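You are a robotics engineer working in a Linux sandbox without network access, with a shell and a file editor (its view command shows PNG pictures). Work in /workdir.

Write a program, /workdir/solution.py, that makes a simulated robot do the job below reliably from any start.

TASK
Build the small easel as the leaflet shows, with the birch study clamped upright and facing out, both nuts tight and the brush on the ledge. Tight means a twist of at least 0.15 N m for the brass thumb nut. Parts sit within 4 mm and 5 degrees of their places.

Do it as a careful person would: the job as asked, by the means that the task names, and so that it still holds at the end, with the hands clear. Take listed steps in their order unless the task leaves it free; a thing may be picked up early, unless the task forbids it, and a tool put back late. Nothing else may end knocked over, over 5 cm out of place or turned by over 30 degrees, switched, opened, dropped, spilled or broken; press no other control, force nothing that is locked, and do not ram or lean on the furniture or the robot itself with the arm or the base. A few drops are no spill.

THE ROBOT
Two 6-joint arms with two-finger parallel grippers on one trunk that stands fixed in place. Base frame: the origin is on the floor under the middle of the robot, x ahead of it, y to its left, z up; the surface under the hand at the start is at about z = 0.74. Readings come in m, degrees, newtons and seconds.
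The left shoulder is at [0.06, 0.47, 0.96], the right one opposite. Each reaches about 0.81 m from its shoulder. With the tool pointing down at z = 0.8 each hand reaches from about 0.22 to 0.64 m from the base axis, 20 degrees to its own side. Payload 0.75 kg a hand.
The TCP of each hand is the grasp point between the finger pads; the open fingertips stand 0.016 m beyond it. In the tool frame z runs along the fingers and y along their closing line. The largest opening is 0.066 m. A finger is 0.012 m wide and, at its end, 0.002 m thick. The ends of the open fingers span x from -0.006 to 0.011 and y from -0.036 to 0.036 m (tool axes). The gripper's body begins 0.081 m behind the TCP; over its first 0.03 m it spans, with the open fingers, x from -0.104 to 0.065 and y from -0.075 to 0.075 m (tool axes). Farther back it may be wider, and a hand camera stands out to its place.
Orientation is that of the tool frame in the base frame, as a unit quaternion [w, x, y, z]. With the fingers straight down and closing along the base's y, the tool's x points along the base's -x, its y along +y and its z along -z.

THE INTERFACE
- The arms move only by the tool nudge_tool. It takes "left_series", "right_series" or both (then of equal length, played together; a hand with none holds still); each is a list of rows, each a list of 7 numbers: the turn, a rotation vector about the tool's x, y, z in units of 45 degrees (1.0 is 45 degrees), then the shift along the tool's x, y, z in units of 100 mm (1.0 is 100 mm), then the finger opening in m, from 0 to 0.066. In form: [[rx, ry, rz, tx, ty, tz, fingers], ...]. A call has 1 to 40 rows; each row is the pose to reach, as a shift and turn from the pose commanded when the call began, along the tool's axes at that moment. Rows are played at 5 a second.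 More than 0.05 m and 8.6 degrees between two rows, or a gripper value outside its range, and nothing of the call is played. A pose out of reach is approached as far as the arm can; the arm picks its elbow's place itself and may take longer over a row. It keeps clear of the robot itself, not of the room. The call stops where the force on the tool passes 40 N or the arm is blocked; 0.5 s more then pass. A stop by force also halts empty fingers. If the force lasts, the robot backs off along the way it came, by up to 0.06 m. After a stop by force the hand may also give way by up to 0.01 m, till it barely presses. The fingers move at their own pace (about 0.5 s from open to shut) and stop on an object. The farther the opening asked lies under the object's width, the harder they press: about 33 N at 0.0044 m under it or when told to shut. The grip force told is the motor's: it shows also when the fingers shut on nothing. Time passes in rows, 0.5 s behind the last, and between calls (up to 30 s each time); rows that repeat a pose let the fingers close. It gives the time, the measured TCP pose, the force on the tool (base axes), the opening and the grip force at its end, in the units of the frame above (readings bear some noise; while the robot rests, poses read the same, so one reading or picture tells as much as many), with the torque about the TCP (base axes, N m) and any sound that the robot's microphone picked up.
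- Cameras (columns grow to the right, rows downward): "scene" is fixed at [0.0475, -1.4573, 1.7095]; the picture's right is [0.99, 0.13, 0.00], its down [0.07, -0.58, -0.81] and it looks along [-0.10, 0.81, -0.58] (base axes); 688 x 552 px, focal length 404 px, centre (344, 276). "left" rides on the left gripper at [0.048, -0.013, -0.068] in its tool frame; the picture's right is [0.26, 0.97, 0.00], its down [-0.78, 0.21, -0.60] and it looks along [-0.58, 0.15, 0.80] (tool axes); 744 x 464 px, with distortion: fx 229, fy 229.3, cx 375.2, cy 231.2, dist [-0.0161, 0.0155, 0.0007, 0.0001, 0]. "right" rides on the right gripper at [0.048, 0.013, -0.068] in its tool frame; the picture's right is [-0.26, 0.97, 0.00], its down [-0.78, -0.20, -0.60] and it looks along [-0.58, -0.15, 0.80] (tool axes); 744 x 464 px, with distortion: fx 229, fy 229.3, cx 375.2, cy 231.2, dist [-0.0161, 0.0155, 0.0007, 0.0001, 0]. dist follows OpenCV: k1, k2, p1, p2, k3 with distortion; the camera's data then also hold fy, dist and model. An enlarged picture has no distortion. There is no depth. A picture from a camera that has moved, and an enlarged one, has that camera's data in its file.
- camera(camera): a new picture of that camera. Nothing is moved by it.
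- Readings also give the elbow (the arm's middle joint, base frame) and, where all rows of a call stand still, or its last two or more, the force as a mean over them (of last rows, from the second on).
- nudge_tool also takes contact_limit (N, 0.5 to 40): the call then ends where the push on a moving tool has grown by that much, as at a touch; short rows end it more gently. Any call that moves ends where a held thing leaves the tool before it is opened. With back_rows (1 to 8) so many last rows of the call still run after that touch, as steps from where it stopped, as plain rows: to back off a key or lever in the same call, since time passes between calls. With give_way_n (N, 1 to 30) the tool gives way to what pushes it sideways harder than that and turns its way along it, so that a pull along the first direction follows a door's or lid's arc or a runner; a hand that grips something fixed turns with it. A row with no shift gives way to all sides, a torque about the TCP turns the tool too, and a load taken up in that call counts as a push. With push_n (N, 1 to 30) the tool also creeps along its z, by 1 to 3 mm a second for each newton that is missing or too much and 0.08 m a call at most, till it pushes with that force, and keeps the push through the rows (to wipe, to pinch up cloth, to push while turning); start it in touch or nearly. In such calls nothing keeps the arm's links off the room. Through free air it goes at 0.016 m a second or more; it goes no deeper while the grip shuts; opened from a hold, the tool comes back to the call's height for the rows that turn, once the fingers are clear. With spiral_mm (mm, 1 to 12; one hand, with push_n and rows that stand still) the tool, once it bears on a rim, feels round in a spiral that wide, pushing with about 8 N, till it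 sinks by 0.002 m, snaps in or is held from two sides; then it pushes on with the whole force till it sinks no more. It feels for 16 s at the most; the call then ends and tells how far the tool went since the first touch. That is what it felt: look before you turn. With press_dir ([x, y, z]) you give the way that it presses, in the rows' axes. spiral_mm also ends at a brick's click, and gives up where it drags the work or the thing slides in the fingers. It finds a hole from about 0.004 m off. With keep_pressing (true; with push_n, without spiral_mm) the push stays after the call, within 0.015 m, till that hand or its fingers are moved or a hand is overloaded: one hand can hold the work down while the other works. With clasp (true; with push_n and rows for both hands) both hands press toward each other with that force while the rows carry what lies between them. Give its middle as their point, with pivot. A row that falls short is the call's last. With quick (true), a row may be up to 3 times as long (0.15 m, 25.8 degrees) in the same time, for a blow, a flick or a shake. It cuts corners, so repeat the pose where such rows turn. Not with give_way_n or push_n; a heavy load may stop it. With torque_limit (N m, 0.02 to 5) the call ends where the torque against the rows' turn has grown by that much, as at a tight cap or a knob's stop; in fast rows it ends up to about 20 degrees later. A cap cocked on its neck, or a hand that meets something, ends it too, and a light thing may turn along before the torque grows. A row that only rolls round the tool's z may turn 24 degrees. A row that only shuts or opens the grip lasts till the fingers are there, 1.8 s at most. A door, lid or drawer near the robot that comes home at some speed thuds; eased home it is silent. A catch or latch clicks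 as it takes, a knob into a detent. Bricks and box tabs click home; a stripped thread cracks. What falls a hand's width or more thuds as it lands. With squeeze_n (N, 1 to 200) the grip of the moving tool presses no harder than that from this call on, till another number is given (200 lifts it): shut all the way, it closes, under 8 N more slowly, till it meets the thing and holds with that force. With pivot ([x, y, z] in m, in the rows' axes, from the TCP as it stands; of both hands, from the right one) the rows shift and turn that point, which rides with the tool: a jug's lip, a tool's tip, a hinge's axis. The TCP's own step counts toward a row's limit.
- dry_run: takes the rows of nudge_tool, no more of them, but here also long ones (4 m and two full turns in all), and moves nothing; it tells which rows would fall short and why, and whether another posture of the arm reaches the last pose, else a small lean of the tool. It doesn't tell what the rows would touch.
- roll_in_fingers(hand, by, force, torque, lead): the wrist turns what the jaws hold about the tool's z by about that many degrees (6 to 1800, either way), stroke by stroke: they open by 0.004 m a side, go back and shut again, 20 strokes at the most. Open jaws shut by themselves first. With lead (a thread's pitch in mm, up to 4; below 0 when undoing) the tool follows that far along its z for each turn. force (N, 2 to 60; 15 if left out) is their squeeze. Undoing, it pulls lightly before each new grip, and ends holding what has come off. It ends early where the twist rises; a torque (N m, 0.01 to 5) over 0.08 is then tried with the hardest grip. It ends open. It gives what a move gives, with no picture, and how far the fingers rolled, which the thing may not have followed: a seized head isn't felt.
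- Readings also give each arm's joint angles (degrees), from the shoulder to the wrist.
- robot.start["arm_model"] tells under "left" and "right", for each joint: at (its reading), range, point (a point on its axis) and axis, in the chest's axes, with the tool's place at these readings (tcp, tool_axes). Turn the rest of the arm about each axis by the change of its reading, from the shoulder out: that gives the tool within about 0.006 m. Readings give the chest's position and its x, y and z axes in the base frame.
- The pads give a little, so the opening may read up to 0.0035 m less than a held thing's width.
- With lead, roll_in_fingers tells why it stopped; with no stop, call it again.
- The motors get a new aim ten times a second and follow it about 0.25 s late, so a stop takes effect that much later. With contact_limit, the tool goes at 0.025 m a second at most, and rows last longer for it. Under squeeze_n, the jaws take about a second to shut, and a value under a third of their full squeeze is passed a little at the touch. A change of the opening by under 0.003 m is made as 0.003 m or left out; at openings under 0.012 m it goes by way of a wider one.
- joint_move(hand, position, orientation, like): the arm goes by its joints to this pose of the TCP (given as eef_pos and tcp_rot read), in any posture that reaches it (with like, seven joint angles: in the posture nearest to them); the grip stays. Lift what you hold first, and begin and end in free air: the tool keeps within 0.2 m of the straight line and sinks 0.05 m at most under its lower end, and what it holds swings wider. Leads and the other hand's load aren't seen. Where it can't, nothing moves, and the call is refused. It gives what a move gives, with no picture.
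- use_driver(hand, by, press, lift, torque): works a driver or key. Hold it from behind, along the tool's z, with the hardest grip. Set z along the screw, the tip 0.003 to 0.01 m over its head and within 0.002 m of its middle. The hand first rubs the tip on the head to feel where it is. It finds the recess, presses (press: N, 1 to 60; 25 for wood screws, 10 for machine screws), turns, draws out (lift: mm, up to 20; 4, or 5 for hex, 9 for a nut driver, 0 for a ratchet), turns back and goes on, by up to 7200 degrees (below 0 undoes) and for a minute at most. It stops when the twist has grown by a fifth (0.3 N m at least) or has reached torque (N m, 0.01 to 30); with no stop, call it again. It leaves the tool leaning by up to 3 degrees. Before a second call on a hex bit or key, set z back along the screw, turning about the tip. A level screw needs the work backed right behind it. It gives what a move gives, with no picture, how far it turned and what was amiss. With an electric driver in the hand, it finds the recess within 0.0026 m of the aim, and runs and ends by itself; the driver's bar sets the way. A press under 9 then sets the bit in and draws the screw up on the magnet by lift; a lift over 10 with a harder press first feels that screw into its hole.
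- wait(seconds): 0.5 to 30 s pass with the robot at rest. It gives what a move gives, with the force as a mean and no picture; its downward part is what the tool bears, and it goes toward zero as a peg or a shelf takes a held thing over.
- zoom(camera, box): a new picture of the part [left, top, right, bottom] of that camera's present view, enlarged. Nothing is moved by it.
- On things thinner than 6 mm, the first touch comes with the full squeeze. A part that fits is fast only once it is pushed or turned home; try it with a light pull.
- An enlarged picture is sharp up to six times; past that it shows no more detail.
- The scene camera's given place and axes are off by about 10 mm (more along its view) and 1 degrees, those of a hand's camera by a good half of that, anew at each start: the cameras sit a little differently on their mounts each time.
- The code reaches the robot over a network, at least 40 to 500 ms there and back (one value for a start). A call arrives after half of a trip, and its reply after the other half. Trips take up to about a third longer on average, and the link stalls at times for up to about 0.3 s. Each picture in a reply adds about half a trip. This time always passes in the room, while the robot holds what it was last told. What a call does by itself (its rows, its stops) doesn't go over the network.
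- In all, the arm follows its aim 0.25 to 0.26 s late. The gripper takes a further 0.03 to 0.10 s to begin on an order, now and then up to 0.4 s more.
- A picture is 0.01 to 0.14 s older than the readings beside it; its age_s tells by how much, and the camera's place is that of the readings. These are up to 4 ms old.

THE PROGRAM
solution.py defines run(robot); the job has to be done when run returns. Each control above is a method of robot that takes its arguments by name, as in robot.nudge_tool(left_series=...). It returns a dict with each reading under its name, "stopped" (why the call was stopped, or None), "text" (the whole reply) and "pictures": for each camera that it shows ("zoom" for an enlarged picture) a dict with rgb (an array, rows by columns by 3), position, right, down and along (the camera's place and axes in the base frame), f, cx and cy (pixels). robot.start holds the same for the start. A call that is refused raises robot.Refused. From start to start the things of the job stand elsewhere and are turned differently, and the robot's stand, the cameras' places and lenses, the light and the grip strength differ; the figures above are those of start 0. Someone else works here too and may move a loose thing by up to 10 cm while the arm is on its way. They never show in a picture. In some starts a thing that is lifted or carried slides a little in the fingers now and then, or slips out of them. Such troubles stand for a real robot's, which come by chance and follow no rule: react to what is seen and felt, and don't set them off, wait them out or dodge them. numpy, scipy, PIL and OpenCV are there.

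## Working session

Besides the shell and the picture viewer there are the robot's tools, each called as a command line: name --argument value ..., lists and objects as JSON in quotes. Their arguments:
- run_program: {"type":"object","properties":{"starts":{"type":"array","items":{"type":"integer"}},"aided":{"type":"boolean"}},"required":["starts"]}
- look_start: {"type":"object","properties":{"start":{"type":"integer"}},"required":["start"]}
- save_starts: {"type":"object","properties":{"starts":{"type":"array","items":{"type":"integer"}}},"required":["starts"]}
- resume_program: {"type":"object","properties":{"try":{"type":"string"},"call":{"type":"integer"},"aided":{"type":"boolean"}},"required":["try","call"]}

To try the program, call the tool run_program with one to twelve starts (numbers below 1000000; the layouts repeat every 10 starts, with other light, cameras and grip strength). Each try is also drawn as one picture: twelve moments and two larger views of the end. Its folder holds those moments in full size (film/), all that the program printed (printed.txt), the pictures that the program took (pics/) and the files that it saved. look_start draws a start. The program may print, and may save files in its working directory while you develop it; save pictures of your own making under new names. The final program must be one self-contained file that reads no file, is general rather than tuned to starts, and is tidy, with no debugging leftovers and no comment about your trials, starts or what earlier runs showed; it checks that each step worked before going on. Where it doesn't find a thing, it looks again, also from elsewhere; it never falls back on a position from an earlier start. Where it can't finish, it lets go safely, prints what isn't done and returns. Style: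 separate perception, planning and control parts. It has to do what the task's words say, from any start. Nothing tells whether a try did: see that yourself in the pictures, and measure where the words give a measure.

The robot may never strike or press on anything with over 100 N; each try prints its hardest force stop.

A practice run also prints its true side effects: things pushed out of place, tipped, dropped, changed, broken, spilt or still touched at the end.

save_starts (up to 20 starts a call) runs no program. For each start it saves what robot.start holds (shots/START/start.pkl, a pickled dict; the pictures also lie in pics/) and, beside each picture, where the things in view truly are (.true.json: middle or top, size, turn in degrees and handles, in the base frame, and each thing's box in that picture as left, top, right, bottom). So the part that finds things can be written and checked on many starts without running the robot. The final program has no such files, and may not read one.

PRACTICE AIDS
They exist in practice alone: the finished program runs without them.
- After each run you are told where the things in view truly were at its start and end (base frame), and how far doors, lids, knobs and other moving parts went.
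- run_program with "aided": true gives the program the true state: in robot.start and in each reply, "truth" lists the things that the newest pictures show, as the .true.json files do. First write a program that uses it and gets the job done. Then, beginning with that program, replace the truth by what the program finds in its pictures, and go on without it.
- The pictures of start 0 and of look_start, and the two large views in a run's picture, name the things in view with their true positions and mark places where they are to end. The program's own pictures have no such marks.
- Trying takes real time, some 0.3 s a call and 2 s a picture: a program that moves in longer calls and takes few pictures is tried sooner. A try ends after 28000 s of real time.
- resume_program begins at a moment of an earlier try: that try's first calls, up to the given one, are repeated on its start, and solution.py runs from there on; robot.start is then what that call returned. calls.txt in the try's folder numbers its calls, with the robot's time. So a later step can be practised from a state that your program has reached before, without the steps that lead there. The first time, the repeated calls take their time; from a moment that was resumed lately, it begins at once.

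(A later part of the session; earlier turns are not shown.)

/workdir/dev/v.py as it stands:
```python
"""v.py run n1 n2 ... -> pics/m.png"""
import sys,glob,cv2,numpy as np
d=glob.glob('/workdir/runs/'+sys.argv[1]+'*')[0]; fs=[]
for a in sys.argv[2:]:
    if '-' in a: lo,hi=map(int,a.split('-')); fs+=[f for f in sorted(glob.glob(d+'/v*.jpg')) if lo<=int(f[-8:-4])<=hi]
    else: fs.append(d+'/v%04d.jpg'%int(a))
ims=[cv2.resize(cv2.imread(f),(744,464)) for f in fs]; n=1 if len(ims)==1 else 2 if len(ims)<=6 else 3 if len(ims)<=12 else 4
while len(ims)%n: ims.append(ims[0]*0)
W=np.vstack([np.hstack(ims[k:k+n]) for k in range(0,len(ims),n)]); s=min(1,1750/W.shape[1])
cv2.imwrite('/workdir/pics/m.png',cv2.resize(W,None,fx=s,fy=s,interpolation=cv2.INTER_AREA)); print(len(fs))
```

run_program --starts '[80,81,82,83,84,85,86,87,88,89,93,96]'

```text
start 80: the program ran to its end; ended at 1719 s after 911 calls; force stops 0; side effects: none; picture: runs/036_start80/film.png
truly, at the start (base frame, m): easel upright middle [0.475, 0.051, 0.759], turned -92.0 degrees; easel upright middle [0.485, 0.109, 0.759], turned -88.0 degrees; easel mast middle [0.465, 0.157, 0.759], turned -89.0 degrees; easel ledge middle [0.463, -0.33, 0.761], turned -179.0 degrees; birch study middle [0.625, -0.375, 0.813], turned -90.0 degrees; easel clamp block middle [0.565, -0.442, 0.763], turned 113.0 degrees; easel head rail middle [0.46, 0.212, 0.758], turned -1.0 degrees; sable brush middle [0.345, -0.12, 0.765], turned -112.0 degrees; brass thumb nut middle [0.629, 0.217, 0.759], turned -128.0 degrees; brass thumb nut middle [0.621, 0.068, 0.759], turned -179.0 degrees; easel base middle [0.507, -0.12, 0.774], turned -90.0 degrees; easel work board middle [0.49, -0.12, 0.759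], turned -90.0 degrees; folded painting t-shirt middle [0.47, 0.415, 0.771], turned -89.0 degrees
truly, at the end (base frame, m): easel upright middle [0.5, -0.052, 0.878], turned -91.0 degrees; easel upright middle [0.498, -0.19, 0.878], turned 89.0 degrees; easel mast middle [0.501, -0.121, 0.887], turned -91.0 degrees; easel ledge middle [0.47, -0.121, 0.807], turned -91.0 degrees; birch study middle [0.482, -0.121, 0.872], turned -90.0 degrees; easel clamp block middle [0.512, -0.122, 0.934], turned 89.0 degrees; easel head rail middle [0.519, -0.122, 0.972], turned -91.0 degrees; sable brush middle [0.455, -0.119, 0.819], turned -1.0 degrees; brass thumb nut middle [0.522, -0.19, 0.987], turned -88.0 degrees; brass thumb nut middle [0.524, -0.052, 0.987], turned 5.0 degrees; folded painting t-shirt middle [0.47, 0.415, 0.771], turned -89.0 degrees; folded painting t-shirt middle [0.48, 0.419, 0.75], turned -91.0 degrees
Trying again: the mast does not show from the hand
Trying again: the mast does not show from the hand
calls 911 clock 1719.2 real 3298 cpu 85

start 81: the program ran to its end; ended at 1722 s after 887 calls; force stops 0; side effects: none; picture: runs/036_start81/film.png
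truly, at the start (base frame, m): easel upright middle [0.425, 0.101, 0.759], turned -92.0 degrees; easel upright middle [0.435, 0.159, 0.759], turned -88.0 degrees; easel mast middle [0.415, 0.207, 0.759], turned -89.0 degrees; easel ledge middle [0.444, -0.265, 0.761], turned -177.0 degrees; birch study middle [0.575, -0.325, 0.813], turned -90.0 degrees; easel clamp block middle [0.432, -0.358, 0.763], turned 95.0 degrees; easel head rail middle [0.376, 0.279, 0.758], turned -6.0 degrees; sable brush middle [0.295, -0.07, 0.765], turned -110.0 degrees; brass thumb nut middle [0.602, 0.033, 0.759], turned -106.0 degrees; brass thumb nut middle [0.625, 0.13, 0.752], turned -89.0 degrees; easel base middle [0.458, -0.07, 0.774], turned -90.0 degrees; easel work board middle [0.44, -0.07, 0.759], turned -90.0 degrees; folded painting t-shirt middle [0.42, 0.465, 0.771], turned -89.0 degrees
truly, at the end (base frame, m): easel upright middle [0.447, -0.141, 0.878], turned 89.0 degrees; easel upright middle [0.449, -0.002, 0.878], turned -91.0 degrees; easel mast middle [0.45, -0.071, 0.887], turned -91.0 degrees; easel ledge middle [0.419, -0.071, 0.807], turned -91.0 degrees; birch study middle [0.432, -0.072, 0.871], turned -91.0 degrees; easel clamp block middle [0.461, -0.071, 0.934], turned -91.0 degrees; easel head rail middle [0.47, -0.072, 0.972], turned 89.0 degrees; sable brush middle [0.404, -0.069, 0.819], turned -1.0 degrees; brass thumb nut middle [0.473, -0.003, 0.987], turned 156.0 degrees; brass thumb nut middle [0.471, -0.141, 0.987], turned -163.0 degrees; folded painting t-shirt middle [0.42, 0.465, 0.771], turned -89.0 degrees; folded painting t-shirt middle [0.43, 0.47, 0.75], turned -91.0 degrees; blue ringed brush middle [0.62, -0.512, 0.761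], turned -90.0 degrees
calls 887 clock 1722.0 real 3181 cpu 87

start 82: the program ran to its end; ended at 1631 s after 926 calls; force stops 0; side effects: none; picture: runs/036_start82/film.png
truly, at the start (base frame, m): easel upright middle [0.475, 0.101, 0.759], turned -92.0 degrees; easel upright middle [0.485, 0.159, 0.759], turned -88.0 degrees; easel mast middle [0.465, 0.207, 0.759], turned -89.0 degrees; easel ledge middle [0.352, -0.338, 0.761], turned -102.0 degrees; birch study middle [0.625, -0.325, 0.813], turned -90.0 degrees; easel clamp block middle [0.493, -0.419, 0.763], turned -13.0 degrees; easel head rail middle [0.46, 0.262, 0.758], turned -1.0 degrees; sable brush middle [0.345, -0.07, 0.765], turned -94.0 degrees; brass thumb nut middle [0.372, 0.046, 0.759], turned -84.0 degrees; brass thumb nut middle [0.673, 0.243, 0.752], turned 85.0 degrees; folded painting t-shirt middle [0.47, 0.465, 0.771], turned -89.0 degrees; folded painting t-shirt middle [0.48, 0.469, 0.75], turned -91.0 degrees; easel base middle [0.507, -0.07, 0.774], turned -90.0 degrees; easel work board middle [0.49, -0.07, 0.759], turned -90.0 degrees
truly, at the end (base frame, m): easel upright middle [0.497, -0.14, 0.878], turned 89.0 degrees; easel upright middle [0.5, -0.001, 0.878], turned -91.0 degrees; easel mast middle [0.501, -0.071, 0.887], turned 89.0 degrees; easel ledge middle [0.469, -0.07, 0.807], turned -91.0 degrees; birch study middle [0.483, -0.071, 0.871], turned -91.0 degrees; easel clamp block middle [0.511, -0.07, 0.934], turned 89.0 degrees; easel head rail middle [0.52, -0.071, 0.972], turned 89.0 degrees; sable brush middle [0.454, -0.069, 0.819], turned 180.0 degrees; brass thumb nut middle [0.523, -0.002, 0.987], turned 20.0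 degrees; brass thumb nut middle [0.521, -0.14, 0.987], turned -148.0 degrees; folded painting t-shirt middle [0.47, 0.465, 0.771], turned -89.0 degrees; folded painting t-shirt middle [0.48, 0.469, 0.75], turned -91.0 degrees
Trying again: there is no way to handle the nut 2
Trying again: the left arm cannot reach that far
calls 926 clock 1631.2 real 3131 cpu 122

start 83: the program ran to its end; ended at 562 s after 350 calls; force stops 0; side effects: none; picture: runs/036_start83/film.png
truly, at the start (base frame, m): easel upright middle [0.475, 0.151, 0.759], turned -92.0 degrees; easel upright middle [0.485, 0.209, 0.759], turned -88.0 degrees; easel mast middle [0.465, 0.257, 0.759], turned -89.0 degrees; easel ledge middle [0.407, -0.23, 0.761], turned -21.0 degrees; birch study middle [0.625, -0.275, 0.813], turned -90.0 degrees; easel clamp block middle [0.384, -0.393, 0.759], turned -35.0 degrees; easel head rail middle [0.46, 0.312, 0.758], turned -1.0 degrees; sable brush middle [0.345, -0.02, 0.765], turned -107.0 degrees; brass thumb nut middle [0.656, 0.227, 0.759], turned -164.0 degrees; folded painting t-shirt middle [0.47, 0.515, 0.771], turned -89.0 degrees; folded painting t-shirt middle [0.48, 0.519, 0.75], turned -91.0 degrees; easel base middle [0.507, -0.02, 0.774], turned -90.0 degrees; easel work board middle [0.49, -0.02, 0.759], turned -90.0 degrees
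truly, at the end (base frame, m): easel upright middle [0.501, -0.09, 0.878], turned 90.0 degrees; easel upright middle [0.499, 0.05, 0.878], turned -89.0 degrees; easel mast middle [0.503, -0.02, 0.887], turned -90.0 degrees; easel ledge middle [0.471, -0.019, 0.807], turned -89.0 degrees; birch study middle [0.611, -0.273, 0.785], turned -94.0 degrees; easel clamp block middle [0.384, -0.394, 0.759], turned -35.0 degrees; easel head rail middle [0.46, 0.312, 0.758], turned -1.0 degrees; sable brush middle [0.345, -0.02, 0.765], turned -105.0 degrees; brass thumb nut middle [0.656, 0.227, 0.759], turned -163.0 degrees; brass thumb nut middle [0.359, 0.108, 0.759], turned 140.0 degrees; folded painting t-shirt middle [0.47, 0.515, 0.771], turned -89.0 degrees; folded painting t-shirt middle [0.48, 0.519, 0.75], turned -91.0 degrees
Trying again: something holds the study back
Trying again: something holds the study back
Trying again: the study is not where it was
Trying again: there is no way to handle the study
Trying again: there is no way to handle the study
Trying again: there is no way to handle the study
Trying again: the study is not where it was
Trying again: there is no way to handle the study
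Trying again: there is no way to handle the study
Trying again: the study is not where it was
Trying again: there is no way to handle the study
Trying again: there is no way to handle the study
Trying again: there is no way to handle the study
Not done: the study is not fitted
Not in place or not tight: study, clamp, rail, brush, nut 1, nut 2
calls 350 clock 561.8 real 979 cpu 72

start 84: the program ran to its end; ended at 1858 s after 1151 calls; force stops 0; side effects: none; picture: runs/036_start84/film.png
truly, at the start (base frame, m): easel upright middle [0.475, 0.151, 0.759], turned -92.0 degrees; easel upright middle [0.485, 0.209, 0.759], turned -88.0 degrees; easel mast middle [0.465, 0.257, 0.759], turned -89.0 degrees; easel ledge middle [0.337, -0.31, 0.761], turned -93.0 degrees; birch study middle [0.625, -0.275, 0.813], turned -90.0 degrees; easel clamp block middle [0.572, -0.311, 0.763], turned 15.0 degrees; easel head rail middle [0.443, 0.327, 0.758], turned 178.0 degrees; sable brush middle [0.345, -0.02, 0.765], turned -106.0 degrees; brass thumb nut middle [0.634, 0.204, 0.759], turned -67.0 degrees; brass thumb nut middle [0.661, 0.132, 0.759], turned 148.0 degrees; easel base middle [0.508, -0.02, 0.774], turned -90.0 degrees; easel work board middle [0.49, -0.02, 0.759], turned -90.0 degrees; folded painting t-shirt middle [0.47, 0.516, 0.771], turned -89.0 degrees; folded painting t-shirt middle [0.48, 0.52, 0.75], turned -91.0 degrees
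truly, at the end (base frame, m): easel upright middle [0.496, -0.091, 0.878], turned 88.0 degrees; easel upright middle [0.5, 0.048, 0.878], turned -92.0 degrees; easel mast middle [0.5, -0.022, 0.887], turned 89.0 degrees; easel ledge middle [0.469, -0.021, 0.807], turned -91.0 degrees; birch study middle [0.481, -0.021, 0.872], turned -92.0 degrees; easel clamp block middle [0.511, -0.021, 0.934], turned -91.0 degrees; easel head rail middle [0.519, -0.022, 0.972], turned 88.0 degrees; sable brush middle [0.454, -0.021, 0.819], turned 178.0 degrees; brass thumb nut middle [0.52, -0.091, 0.987], turned 33.0 degrees; brass thumb nut middle [0.523, 0.047, 0.987], turned 2.0 degrees; folded painting t-shirt middle [0.47, 0.516, 0.771], turned -89.0 degrees; folded painting t-shirt middle [0.48, 0.52, 0.75], turned -91.0 degrees
Trying again: the mast does not show from the hand
Trying again: the mast does not go down
calls 1151 clock 1858.1 real 3560 cpu 123

start 85: the program ran to its end; ended at 2043 s after 1243 calls; force stops 0; side effects: none; picture: runs/036_start85/film.png
truly, at the start (base frame, m): easel upright middle [0.425, 0.051, 0.759], turned -92.0 degrees; easel upright middle [0.435, 0.109, 0.759], turned -88.0 degrees; easel mast middle [0.415, 0.157, 0.759], turned -89.0 degrees; easel ledge middle [0.405, -0.334, 0.761], turned 1.0 degrees; birch study middle [0.575, -0.375, 0.813], turned -90.0 degrees; easel clamp block middle [0.339, -0.421, 0.763], turned 13.0 degrees; easel head rail middle [0.476, 0.202, 0.758], turned 178.0 degrees; sable brush middle [0.295, -0.12, 0.765], turned -104.0 degrees; brass thumb nut middle [0.582, 0.014, 0.759], turned 165.0 degrees; brass thumb nut middle [0.325, 0.214, 0.759], turned 86.0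 degrees; easel base middle [0.457, -0.12, 0.774], turned -90.0 degrees; easel work board middle [0.44, -0.12, 0.759], turned -90.0 degrees
truly, at the end (base frame, m): easel upright middle [0.438, -0.194, 0.878], turned 86.0 degrees; easel upright middle [0.447, -0.056, 0.878], turned -94.0 degrees; easel mast middle [0.445, -0.125, 0.887], turned 86.0 degrees; easel ledge middle [0.413, -0.123, 0.807], turned -94.0 degrees; birch study middle [0.427, -0.126, 0.871], turned -94.0 degrees; easel clamp block middle [0.455, -0.126, 0.934], turned -94.0 degrees; easel head rail middle [0.464, -0.127, 0.972], turned -93.0 degrees; sable brush middle [0.398, -0.12, 0.819], turned -4.0 degrees; brass thumb nut middle [0.471, -0.057, 0.987], turned -24.0 degrees; brass thumb nut middle [0.462, -0.196, 0.987], turned -22.0 degrees; folded painting t-shirt middle [0.42, 0.415, 0.771], turned -89.0 degrees; folded painting t-shirt middle [0.43, 0.419, 0.75], turned -91.0 degrees; easel base middle [0.449, -0.125, 0.774], turned -94.0 degrees
Trying again: the clamp did not come up
Trying again: the clamp is not where it was
Trying again: the fingers have slid off the nut 1
calls 1243 clock 2042.9 real 4225 cpu 109

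start 86: the program ran to its end; ended at 1797 s after 972 calls; force stops 0; side effects: none; picture: runs/036_start86/film.png
truly, at the start (base frame, m): easel upright middle [0.525, 0.151, 0.759], turned -92.0 degrees; easel upright middle [0.535, 0.209, 0.759], turned -88.0 degrees; easel mast middle [0.515, 0.257, 0.759], turned -89.0 degrees; easel ledge middle [0.523, -0.238, 0.761], turned 158.0 degrees; birch study middle [0.675, -0.275, 0.813], turned -90.0 degrees; easel clamp block middle [0.443, -0.383, 0.759], turned -15.0 degrees; easel head rail middle [0.569, 0.347, 0.758], turned 177.0 degrees; sable brush middle [0.395, -0.02, 0.765], turned -105.0 degrees; brass thumb nut middle [0.697, 0.331, 0.759], turned -173.0 degrees; brass thumb nut middle [0.416, 0.34, 0.759], turned 169.0 degrees; easel base middle [0.557, -0.02, 0.774], turned -90.0 degrees; easel work board middle [0.54, -0.02, 0.759], turned -90.0 degrees; folded painting t-shirt middle [0.52, 0.515, 0.771], turned -89.0 degrees; folded painting t-shirt middle [0.53, 0.519, 0.75], turned -91.0 degrees
truly, at the end (base frame, m): easel upright middle [0.549, -0.09, 0.878], turned -90.0 degrees; easel upright middle [0.549, 0.048, 0.878], turned -90.0 degrees; easel mast middle [0.551, -0.021, 0.887], turned -90.0 degrees; easel ledge middle [0.519, -0.021, 0.807], turned -90.0 degrees; birch study middle [0.533, -0.023, 0.871], turned -90.0 degrees; easel clamp block middle [0.561, -0.021, 0.934], turned 90.0 degrees; easel head rail middle [0.571, -0.021, 0.972], turned -90.0 degrees; sable brush middle [0.505, -0.02, 0.819], turned 0.0 degrees; brass thumb nut middle [0.572, -0.09, 0.987], turned 176.0 degrees; brass thumb nut middle [0.573, 0.048, 0.987], turned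 -128.0 degrees; folded painting t-shirt middle [0.52, 0.515, 0.771], turned -89.0 degrees; folded painting t-shirt middle [0.53, 0.519, 0.75], turned -91.0 degrees
Trying again: the fingers did not close on the nut 1
calls 972 clock 1796.5 real 3220 cpu 117

start 87: the program ran to its end; ended at 1786 s after 980 calls; force stops 0; side effects: none; picture: runs/036_start87/film.png
truly, at the start (base frame, m): easel upright middle [0.425, 0.101, 0.759], turned -92.0 degrees; easel upright middle [0.435, 0.159, 0.759], turned -88.0 degrees; easel mast middle [0.415, 0.207, 0.759], turned -89.0 degrees; easel ledge middle [0.405, -0.284, 0.761], turned 1.0 degrees; birch study middle [0.575, -0.325, 0.813], turned -90.0 degrees; easel clamp block middle [0.347, -0.451, 0.761], turned 67.0 degrees; easel head rail middle [0.41, 0.262, 0.758], turned -1.0 degrees; sable brush middle [0.295, -0.07, 0.765], turned -107.0 degrees; brass thumb nut middle [0.607, 0.179, 0.759], turned 5.0 degrees; brass thumb nut middle [0.627, -0.097, 0.752], turned -88.0 degrees; easel base middle [0.457, -0.07, 0.774], turned -90.0 degrees; easel work board middle [0.44, -0.07, 0.759], turned -90.0 degrees; folded painting t-shirt middle [0.42, 0.465, 0.771], turned -89.0 degrees; folded painting t-shirt middle [0.43, 0.469, 0.75], turned -91.0 degrees
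truly, at the end (base frame, m): easel upright middle [0.447, -0.006, 0.878], turned -93.0 degrees; easel upright middle [0.439, -0.144, 0.878], turned 87.0 degrees; easel mast middle [0.445, -0.075, 0.887], turned 87.0 degrees; easel ledge middle [0.413, -0.073, 0.807], turned -93.0 degrees; birch study middle [0.427, -0.075, 0.871], turned -93.0 degrees; easel clamp block middle [0.455, -0.075, 0.934], turned -93.0 degrees; easel head rail middle [0.465, -0.076, 0.972], turned 87.0 degrees; sable brush middle [0.399, -0.072, 0.819], turned -3.0 degrees; brass thumb nut middle [0.471, -0.007, 0.987], turned 30.0 degrees; brass thumb nut middle [0.463, -0.145, 0.987], turned -66.0 degrees; folded painting t-shirt middle [0.42, 0.465, 0.771], turned -89.0 degrees; folded painting t-shirt middle [0.43, 0.469, 0.75], turned -91.0 degrees; blue ringed brush middle [0.62, -0.512, 0.761], turned -90.0 degrees; red ringed brush middle [0.62, -0.544, 0.761], turned -90.0 degrees
Trying again: the nut 1 did not come up
calls 980 clock 1786.1 real 3266 cpu 96

start 88: the program ran to its end; ended at 1901 s after 1027 calls; force stops 0; side effects: none; picture: runs/036_start88/film.png
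truly, at the start (base frame, m): easel upright middle [0.475, 0.151, 0.759], turned -92.0 degrees; easel upright middle [0.485, 0.209, 0.759], turned -88.0 degrees; easel mast middle [0.465, 0.257, 0.759], turned -89.0 degrees; easel ledge middle [0.405, -0.228, 0.761], turned -17.0 degrees; birch study middle [0.625, -0.275, 0.813], turned -90.0 degrees; easel clamp block middle [0.519, -0.344, 0.763], turned 127.0 degrees; easel head rail middle [0.45, 0.332, 0.758], turned -162.0 degrees; sable brush middle [0.345, -0.02, 0.765], turned -107.0 degrees; brass thumb nut middle [0.659, 0.143, 0.759], turned 126.0 degrees; brass thumb nut middle [0.569, 0.324, 0.759], turned -157.0 degrees; easel base middle [0.508, -0.02, 0.774], turned -90.0 degrees; easel work board middle [0.49, -0.02, 0.759], turned -90.0 degrees; folded painting t-shirt middle [0.47, 0.516, 0.771], turned -89.0 degrees; folded painting t-shirt middle [0.48, 0.52, 0.75], turned -91.0 degrees
truly, at the end (base frame, m): easel upright middle [0.497, -0.092, 0.878], turned 89.0 degrees; easel upright middle [0.498, 0.047, 0.878], turned -91.0 degrees; easel mast middle [0.5, -0.023, 0.887], turned 89.0 degrees; easel ledge middle [0.468, -0.023, 0.807], turned -91.0 degrees; birch study middle [0.482, -0.023, 0.871], turned -91.0 degrees; easel clamp block middle [0.511, -0.023, 0.934], turned 89.0 degrees; easel head rail middle [0.52, -0.024, 0.972], turned 89.0 degrees; sable brush middle [0.453, -0.02, 0.819], turned 179.0 degrees; brass thumb nut middle [0.522, 0.047, 0.987], turned -9.0 degrees; brass thumb nut middle [0.521, -0.093, 0.987], turned -113.0 degrees; folded painting t-shirt middle [0.47, 0.516, 0.771], turned -89.0 degrees; folded painting t-shirt middle [0.48, 0.52, 0.75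], turned -91.0 degrees
Trying again: the left arm has no free way
Trying again: the nut 2 does not go down
calls 1027 clock 1900.6 real 3517 cpu 123

start 89: the program ran to its end; ended at 1759 s after 880 calls; force stops 0; side effects: none; picture: runs/036_start89/film.png
truly, at the start (base frame, m): easel upright middle [0.425, 0.101, 0.759], turned -92.0 degrees; easel upright middle [0.435, 0.159, 0.759], turned -88.0 degrees; easel mast middle [0.415, 0.207, 0.759], turned -89.0 degrees; easel ledge middle [0.412, -0.246, 0.761], turned -7.0 degrees; birch study middle [0.575, -0.325, 0.813], turned -90.0 degrees; easel clamp block middle [0.311, -0.389, 0.763], turned 147.0 degrees; easel head rail middle [0.41, 0.262, 0.758], turned -1.0 degrees; sable brush middle [0.295, -0.07, 0.765], turned -110.0 degrees; brass thumb nut middle [0.609, 0.08, 0.759], turned 63.0 degrees; brass thumb nut middle [0.582, -0.095, 0.759], turned 54.0 degrees; easel base middle [0.457, -0.07, 0.774], turned -90.0 degrees; easel work board middle [0.44, -0.07, 0.759], turned -90.0 degrees; folded painting t-shirt middle [0.42, 0.465, 0.771], turned -89.0 degrees; folded painting t-shirt middle [0.43, 0.469, 0.75], turned -91.0 degrees
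truly, at the end (base frame, m): easel upright middle [0.447, -0.14, 0.878], turned -91.0 degrees; easel upright middle [0.449, -0.001, 0.878], turned -92.0 degrees; easel mast middle [0.451, -0.071, 0.887], turned -91.0 degrees; easel ledge middle [0.419, -0.071, 0.807], turned -91.0 degrees; birch study middle [0.432, -0.072, 0.872], turned -91.0 degrees; easel clamp block middle [0.461, -0.071, 0.934], turned -91.0 degrees; easel head rail middle [0.469, -0.071, 0.972], turned 89.0 degrees; sable brush middle [0.404, -0.071, 0.819], turned 179.0 degrees; brass thumb nut middle [0.472, -0.002, 0.987], turned 45.0 degrees; brass thumb nut middle [0.47, -0.14, 0.987], turned -105.0 degrees; folded painting t-shirt middle [0.42, 0.465, 0.771], turned -89.0 degrees; folded painting t-shirt middle [0.43, 0.469, 0.75], turned -91.0 degrees
Trying again: the right arm was stopped
Trying again: the upright 2 did not come up
calls 880 clock 1758.7 real 3128 cpu 87

start 93: the program ran to its end; ended at 1834 s after 865 calls; force stops 0; side effects: none; picture: runs/036_start93/film.png
truly, at the start (base frame, m): easel upright middle [0.475, 0.151, 0.759], turned -92.0 degrees; easel upright middle [0.485, 0.209, 0.759], turned -88.0 degrees; easel mast middle [0.465, 0.257, 0.759], turned -89.0 degrees; easel ledge middle [0.407, -0.23, 0.761], turned -21.0 degrees; birch study middle [0.625, -0.275, 0.813], turned -90.0 degrees; easel clamp block middle [0.384, -0.393, 0.759], turned -35.0 degrees; easel head rail middle [0.46, 0.312, 0.758], turned -1.0 degrees; sable brush middle [0.345, -0.02, 0.765], turned -107.0 degrees; brass thumb nut middle [0.656, 0.227, 0.759], turned -164.0 degrees; brass thumb nut middle [0.655, 0.118, 0.759], turned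 71.0 degrees; easel base middle [0.507, -0.02, 0.774], turned -90.0 degrees; easel work board middle [0.49, -0.02, 0.759], turned -90.0 degrees; folded painting t-shirt middle [0.47, 0.515, 0.771], turned -89.0 degrees
truly, at the end (base frame, m): easel upright middle [0.498, -0.09, 0.878], turned -91.0 degrees; easel upright middle [0.5, 0.049, 0.878], turned -91.0 degrees; easel mast middle [0.501, -0.021, 0.887], turned -91.0 degrees; easel ledge middle [0.469, -0.021, 0.807], turned -91.0 degrees; birch study middle [0.484, -0.021, 0.871], turned -91.0 degrees; easel clamp block middle [0.512, -0.021, 0.934], turned 89.0 degrees; easel head rail middle [0.521, -0.022, 0.972], turned -91.0 degrees; sable brush middle [0.455, -0.021, 0.819], turned 179.0 degrees; brass thumb nut middle [0.522, -0.091, 0.987], turned 145.0 degrees; brass thumb nut middle [0.524, 0.048, 0.987], turned 0.0 degrees; folded painting t-shirt middle [0.47, 0.515, 0.771], turned -89.0 degrees; folded painting t-shirt middle [0.48, 0.519, 0.75], turned -91.0 degrees
calls 865 clock 1833.3 real 3257 cpu 83

start 96: the program ran to its end; ended at 823 s after 496 calls; force stops 0; side effects: none; picture: runs/036_start96/film.png
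truly, at the start (base frame, m): easel upright middle [0.525, 0.151, 0.759], turned -92.0 degrees; easel upright middle [0.535, 0.209, 0.759], turned -88.0 degrees; easel mast middle [0.515, 0.257, 0.759], turned -89.0 degrees; easel ledge middle [0.523, -0.238, 0.761], turned 158.0 degrees; birch study middle [0.675, -0.275, 0.813], turned -90.0 degrees; easel clamp block middle [0.443, -0.383, 0.759], turned -15.0 degrees; easel head rail middle [0.569, 0.347, 0.758], turned 177.0 degrees; sable brush middle [0.395, -0.02, 0.765], turned -105.0 degrees; brass thumb nut middle [0.697, 0.331, 0.759], turned -173.0 degrees; brass thumb nut middle [0.416, 0.34, 0.759], turned 169.0 degrees; folded painting t-shirt middle [0.52, 0.515, 0.771], turned -89.0 degrees; folded painting t-shirt middle [0.53, 0.519, 0.75], turned -91.0 degrees; easel base middle [0.557, -0.02, 0.774], turned -90.0 degrees; easel work board middle [0.54, -0.02, 0.759], turned -90.0 degrees
truly, at the end (base frame, m): easel upright middle [0.549, -0.09, 0.878], turned -90.0 degrees; easel upright middle [0.55, 0.05, 0.878], turned -90.0 degrees; easel mast middle [0.551, -0.02, 0.887], turned -90.0 degrees; easel ledge middle [0.519, -0.019, 0.807], turned -90.0 degrees; birch study middle [0.533, -0.02, 0.872], turned -90.0 degrees; easel clamp block middle [0.434, 0.18, 0.763], turned 62.0 degrees; easel head rail middle [0.569, 0.346, 0.758], turned 177.0 degrees; sable brush middle [0.394, -0.02, 0.765], turned -93.0 degrees; brass thumb nut middle [0.697, 0.33, 0.759], turned -173.0 degrees; brass thumb nut middle [0.416, 0.34, 0.759], turned 169.0 degrees; folded painting t-shirt middle [0.52, 0.515, 0.771], turned -89.0 degrees; folded painting t-shirt middle [0.53, 0.519, 0.75], turned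 -91.0 degrees
Trying again: the upright 2 is not where it was
Trying again: the left arm was stopped on its way
Not done: the clamp is not fitted
Not in place or not tight: clamp, rail, brush, nut 1, nut 2
calls 496 clock 823.2 real 1272 cpu 70
```

```bash
cd /workdir; grep -n "STEP 7" runs/036_start83/log.txt; sed -n '/STEP 7/,$p' runs/036_start83/log.txt | grep -vE "  = |END|CHECK" | cut -c1-175 | sed 's/  */ /g' | head -90
```

```text
355: 234   328 STEP 7
 234 328 STEP 7
 234 328 > find [base,study]
 234 328 PLAN study [right,pinch[ 0. -30. 70.] z[ 0. 0.5 -0.9] y[-1. -0. -0.],seat 1.9] [ 29. 40. 67. 33. 70. -70.]
 234 328 > reach_for right study pinch[ 0. -30. 70.] z[ 0. 0.5 -0.9] y[-1. -0. -0.]
 235 330 grip right 25.0 -> 24.6 0.1
 236 339 move right 309mm err [0.8 0.8 0.6] 0.2deg F [-8.3 -1.4 -0.4] w 24.6
 236 339 grip right 25.0 -> 24.6 0.2
 237 339 see 237 right base 1.00/63 study 0.99/280
 238 341 move right 46mm err [0. 0.3 0.3] 0.3deg F [-0.2 -0.2 0.5] w 24.6
 239 341 see 239 right study 0.96/314
 240 343 move right 30mm err [-0.1 -0.2 0.9] 0.3deg F [-0.1 -0.3 1.2] w 24.6
 241 343 see 241 right study 0.93/227
 242 344 move right 21mm err [-0.2 -0.8 0.5] 0.4deg F [ 1.1 -0.2 1.9] w 24.6
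 243 346 grip right 0.0 -> 11.5 33.1
 244 348 move right 55mm err [ 0.2 0.5 -0.6] 0.3deg F [ 1.6 0.8 -4.8] w 11.5
 245 348 see 245 right base 0.94/70 study 0.93/56
 245 348 > find [base,study]
 245 348 PLAN study [right,pinch[ 2.2 -33.1 84.6] z[-0. 0.7 -0.7] y[-1. -0. 0.],seat 1.0] [ 26. 38. 74. 49. 66. -82.]
 246 355 move right 252mm err [ 0.5 -0.5 -0.2] 0.2deg F [-2.5 -1.7 -2.3] w 11.5
 246 355 > watch left [ 0.5 -0.1 0.8] [study,ledge] [[ 492.9 -106.1 904.1],[ 498.8 -106. 935.5],[ 500.9 -140.7 939.3]]
 247 360 move left 38mm err [0. 0.3 0.3] 0.3deg F [ 2.4 -5.7 -2. ] w 29.9
 248 360 see 248 right BAD-base 0.24/108/s0.00 study 0.69/80
 249 360 see 249 left base 0.56/191/s0.17 ledge 0.63/517 BAD-study 0.50/438/s0.14
 249 360 * study offs [-29.7 -9.7 49.1 -30.9 -9.6 53.8] turn [-3.3 -2.9 -0.8] doubt 1.59 pinch [ 7.4 -27.8 71.8] z [ -3.3 42. -38.8]
 249 360 > line_up 0.0120
 250 362 move right 56mm err [-2.9 10.1 23.7] 2.3deg F [-6.5 -2.9 14.7] w 12.4
 251 364 move right 26mm err [-4. 10.6 23.1] 2.7deg F [-2.6 0.7 16.3] w 12.4
 252 365 TROUBLE something holds the study back
 254 366 see 254 left BAD-base 0.42/321/s0.14
 255 366 see 255 right BAD-base 0.35/131/s0.02
 255 366 > visit base
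 255 366 > watch left [ 0.5 -0. 0.8] [base]
 256 375 move left 191mm err [-0.1 0.6 0.2] 0.3deg F [-4.5 0.7 0.6] w 29.9
 257 375 see 257 left base 0.86/453
 257 375 > find [base]
 257 375 > find [base,study]
 257 375 PLAN study [right,pinch[ 7.4 -27.8 71.8] z[-0.1 0.7 -0.7] y[-1. -0. 0.1],seat 2.5] [ 24. 41. 73. 54. 68. -85.]
 258 377 move right 31mm err [ 1.4 -0.3 -0.1] 0.3deg F [ 6. 2.2 -2.3] w 11.5
 258 377 > watch left [ 0.5 -0.1 0.8] [study,ledge] [[ 496.9 -111.4 890. ],[ 502.8 -111.3 921.4],[ 506.7 -147.9 922.7]]
 260 387 move left 256mm err [ 0.2 -1.3 1. ] 0.3deg F [-0.7 2.4 2.1] w 29.9
 261 387 see 261 right BAD-base 0.21/130/s0.01 study 0.80/47
 262 387 see 262 left base 0.76/56 ledge 0.69/346 BAD-study 0.49/252
 262 387 * study offs [-25.8 -4. 48.8 -24. -4. 49.3] turn [-0.4 -0.9 1.3] doubt 27.96 pinch [ 3.5 -25.7 65.3] z [ -2.9 42.5 -38.3]
 262 387 > line_up 0.0120
 263 390 move right 45mm err [ 4.9 -0. 25.3] 2.7deg F [-10.7 -9.5 19.3] w 12.9
 264 392 move right 26mm err [ 4.3 0.4 25.5] 2.8deg F [-5. -8.4 22.1] w 12.9
 265 393 TROUBLE something holds the study back
 267 394 see 267 left base 0.71/69/s0.15
 267 394 > find [base]
 267 394 > find [base,study]
 267 394 PLAN study [right,pinch[ 3.5 -25.7 65.3] z[-0.1 0.7 -0.7] y[-1. 0. 0.1],lay 2.8] [ 3. 63. 42. 48. 81. -97.]
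 267 394 > lay right study lay 2.8
 268 399 move right 234mm err [-5.8 9.6 8.3] 1.5deg F [-13. -1.5 8.7] w 12.6
 269 399 see 269 right base 0.82/190 board 0.84/12 study 0.79/62
 270 403 move right 55mm err [-2.1 22.1 42.4] 4.6deg F [-2.4 0.3 26.1] w 17.0
 271 405 move right 48mm err [-5.7 10.6 20.5] 3.6deg F [-4.3 -1.6 18.6] w 16.3
 273 406 see 273 right base 0.69/186 BAD-study 0.96/39
 274 409 move right 39mm contact err [-0.6 11.8 33.1] 3.8deg F [-8.7 -1.9 22.4] w 18.9
 274 409 > let_go right
 276 411 grip right 30.9 -> 30.6 0.1
 277 414 move right 95mm contact err [ 0.2 -1. -3.9] 0.4deg F [-7.9 1.4 1.6] w 30.6
 278 414 see 278 right base 0.63/249 BAD-study 0.28/230/s0.00
 278 414 > visit study
 278 414 > watch right [ 0.6 -0.2 0.8] [study]
 279 421 move right 169mm err [ 0.7 -0.1 -3.1] 0.5deg F [-7.1 -3.6 -0.5] w 30.6
 280 421 see 280 right base 0.80/136 BAD-study 0.43/213
 280 421 > watch left [ 0.6 -0.2 0.8] [study]
 281 429 move left 104mm err [ 0.3 0.1 -0.8] 0.2deg F [-3.9 5.7 1.4] w 29.9
 282 429 see 282 left base 1.00/36 BAD-study 0.25/770/s0.07
 282 429 TROUBLE the study is not where it was
 283 429 see 283 left base 0.93/122
 283 429 > find [base]
 283 429 > find [base,study]
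 284 430 grip left 66.0 -> 66.0 0.2
 285 432 grip right 66.0 -> 65.8 0.0
 287 444 move right 325mm err [-0.5 1. -7.4] 0.7deg F [1.2 1.6 1.1] w 65.8
 288 444 see 288 right base 0.87/121 board 0.78/222/s0.11 rail 0.94/103 nut 1 0.60/15
 289 447 move right 152mm err [ 0.4 -0.8 -0.3] 0.3deg F [5.1 3.7 1.3] w 65.8
 290 447 see 290 right base 0.80/108 board 0.77/136/s0.12 clamp 0.81/59 nut 1 0.63/15 nut 2 0.66/13
 291 451 move right 147mm err [-0.8 -0.5 -0. ] 0.2deg F [5.5 2.5 0.1] w 65.8
 293 451 see 292 right base 0.81/96 board 0.78/138/s0.20 rail 0.92/34
 294 454 move right 144mm err [ 0.6 -0.7 -2.5] 0.5deg F [-4.4 -4.6 -0.5] w 65.8
 295 454 see 295 right base 0.84/135 board 0.81/143 rail 0.95/33 clamp 0.77/67 nut 2 0.63/18
 296 457 move right 22mm err [ 0.7 0. -2.2] 0.2deg F [-5.3 -4.2 -2. ] w 65.8
 297 457 see 297 right base 0.78/112/s0.20 board 0.75/213 rail 0.95/76 clamp 0.85/114 nut 2 0.75/23
 298 461 move right 149mm err [-0.9 0.3 -0.7] 0.2deg F [4.9 4.7 1.3] w 65.8
 299 461 see 299 right base 0.76/54/s0.24 board 0.80/171 rail 0.94/98 clamp 0.79/60 brush 0.61/21 nut 1 0.70/15
 300 464 move right 59mm err [ 0.2 0.7 -0. ] 0.1deg F [4.5 4.9 2.3] w 65.8
 301 464 see 301 right base 0.82/85 board 0.77/140/s0.19 clamp 0.81/50 brush 0.80/15 nut 1 0.62/19 nut 2 0.64/14
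 302 466 move right 33mm err [ 1.2 0. -2.7] 0.2deg F [1.9 1.4 1. ] w 65.8
```

```bash
cd /workdir; sed -n '/STEP 10/,$p' runs/036_start96/log.txt | grep -E "PLAN|TROUB|!|hand_over|> lay" | cut -c1-190 | sed 's/  */ /g' | head -60
```

```text
 331 546 PLAN clamp [right,pinch[0. 0. 9.] z[ 0. 0. -1.] y[0. 1. 0.],lay 3.1] [28. 40. 84. 0. 55. 15.]
 340 564 PLAN clamp [right,pinch[0.2 0.1 9.7] z[ 0. 0. -1.] y[0. 1. 0.],lay 3.0] [ 19. 46. 74. 0. 61. -85.]
 340 564 > lay right clamp lay 3.0
 349 577 PLAN clamp [right,pinch[0. 0. 9.] z[ 0.6 0. -0.8] y[0. 1. 0.],lay 0.7] [ 60. 64. 45. -11. 34. 17.]
 358 591 PLAN clamp [right,pinch[0.6 0.1 9.5] z[ 0.6 0. -0.8] y[-0. 1. -0.],lay 3.0] [ 5. 52. 71. 38. 74. -123.]
 358 591 > lay right clamp lay 3.0
 367 603 PLAN clamp [right,pinch[0. 0. 9.] z[-0.7 0. -0.7] y[ 0. -1. -0.],lay 0.5] [ 52. 60. 57. 48. 31. -67.]
 377 624 PLAN clamp [right,pinch[-0.2 -0.2 9.4] z[-0.7 -0. -0.7] y[ 0. -1. 0.],lay 3.0] [ 32. 53. 73. -55. 59. 113.]
 377 624 > lay right clamp lay 3.0
 386 636 PLAN clamp [right,pinch[0. 0. 9.] z[-0.8 0. -0.6] y[ 0. -1. -0.],lay 0.9] [ 68. 66. 50. -61. 37. 84.]
 395 648 PLAN clamp [right,pinch[-0.8 -0.1 8.3] z[-0.8 0. -0.6] y[-0. -1. -0.],lay 3.0] [ 40. 40. 107. -91. 45. 139.]
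 395 648 > lay right clamp lay 3.0
 404 661 PLAN clamp [right,pinch[0. 0. 9.] z[-0.3 0. -1. ] y[ 0. -1. -0.],lay 3.0] [ 29. 33. 101. -15. 35. 47.]
 413 676 PLAN clamp [right,pinch[-0.4 -0.1 8.5] z[-0.3 -0. -1. ] y[-0. -1. 0.],lay 3.0] [ 27. 37. 92. 19. 51. -95.]
 413 676 > lay right clamp lay 3.0
 422 692 PLAN clamp [right,pinch[0. 0. 9.] z[-0.7 0. -0.7] y[ 0. -1. -0.],lay 1.4] [ 54. 67. 43. 34. 32. -47.]
 431 706 PLAN clamp [right,pinch[ 0.1 -0.1 9.2] z[-0.7 -0. -0.7] y[ 0. -1. -0.],lay 0.7] [ 61. 62. 54. -29. 22. 37.]
 431 706 > lay right clamp lay 0.7
 441 728 PLAN clamp [left,pinch[0. 0. 9.] z[ 0. 0. -1.] y[ 0. -1. 0.],hand over 3.9] [-35. 12. 79. -21. 73. 27.]
 451 750 PLAN clamp [left,pinch[-0. 0.1 8.6] z[ 0. -0. -1.] y[-0. -1. 0.],hand over 3.6] [ -68. 34. 58. 33. 42. -109.]
 451 750 > hand_over left clamp hand over 3.6
 467 774 TROUBLE the clamp is not fitted
 469 776 PLAN clamp [right,pinch[-0.1 -1.6 7.9] z[ 0. -1. -0.1] y[-1. -0. 0.],hand over 1.1] [37. 12. 68. 34. 66. 87.]
 469 776 > hand_over right clamp hand over 1.1
 484 799 PLAN clamp [left,pinch[-0.8 0. 9.1] z[-0.1 0. -1. ] y[-0. -1. 0.],lay 3.0] [-39. 35. 96. 2. 42. -12.]
 484 799 > lay left clamp lay 3.0
```

```bash
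cd /workdir; python dev/v.py 036_start83 245 248 249 261 262 273
```

```text
6
```

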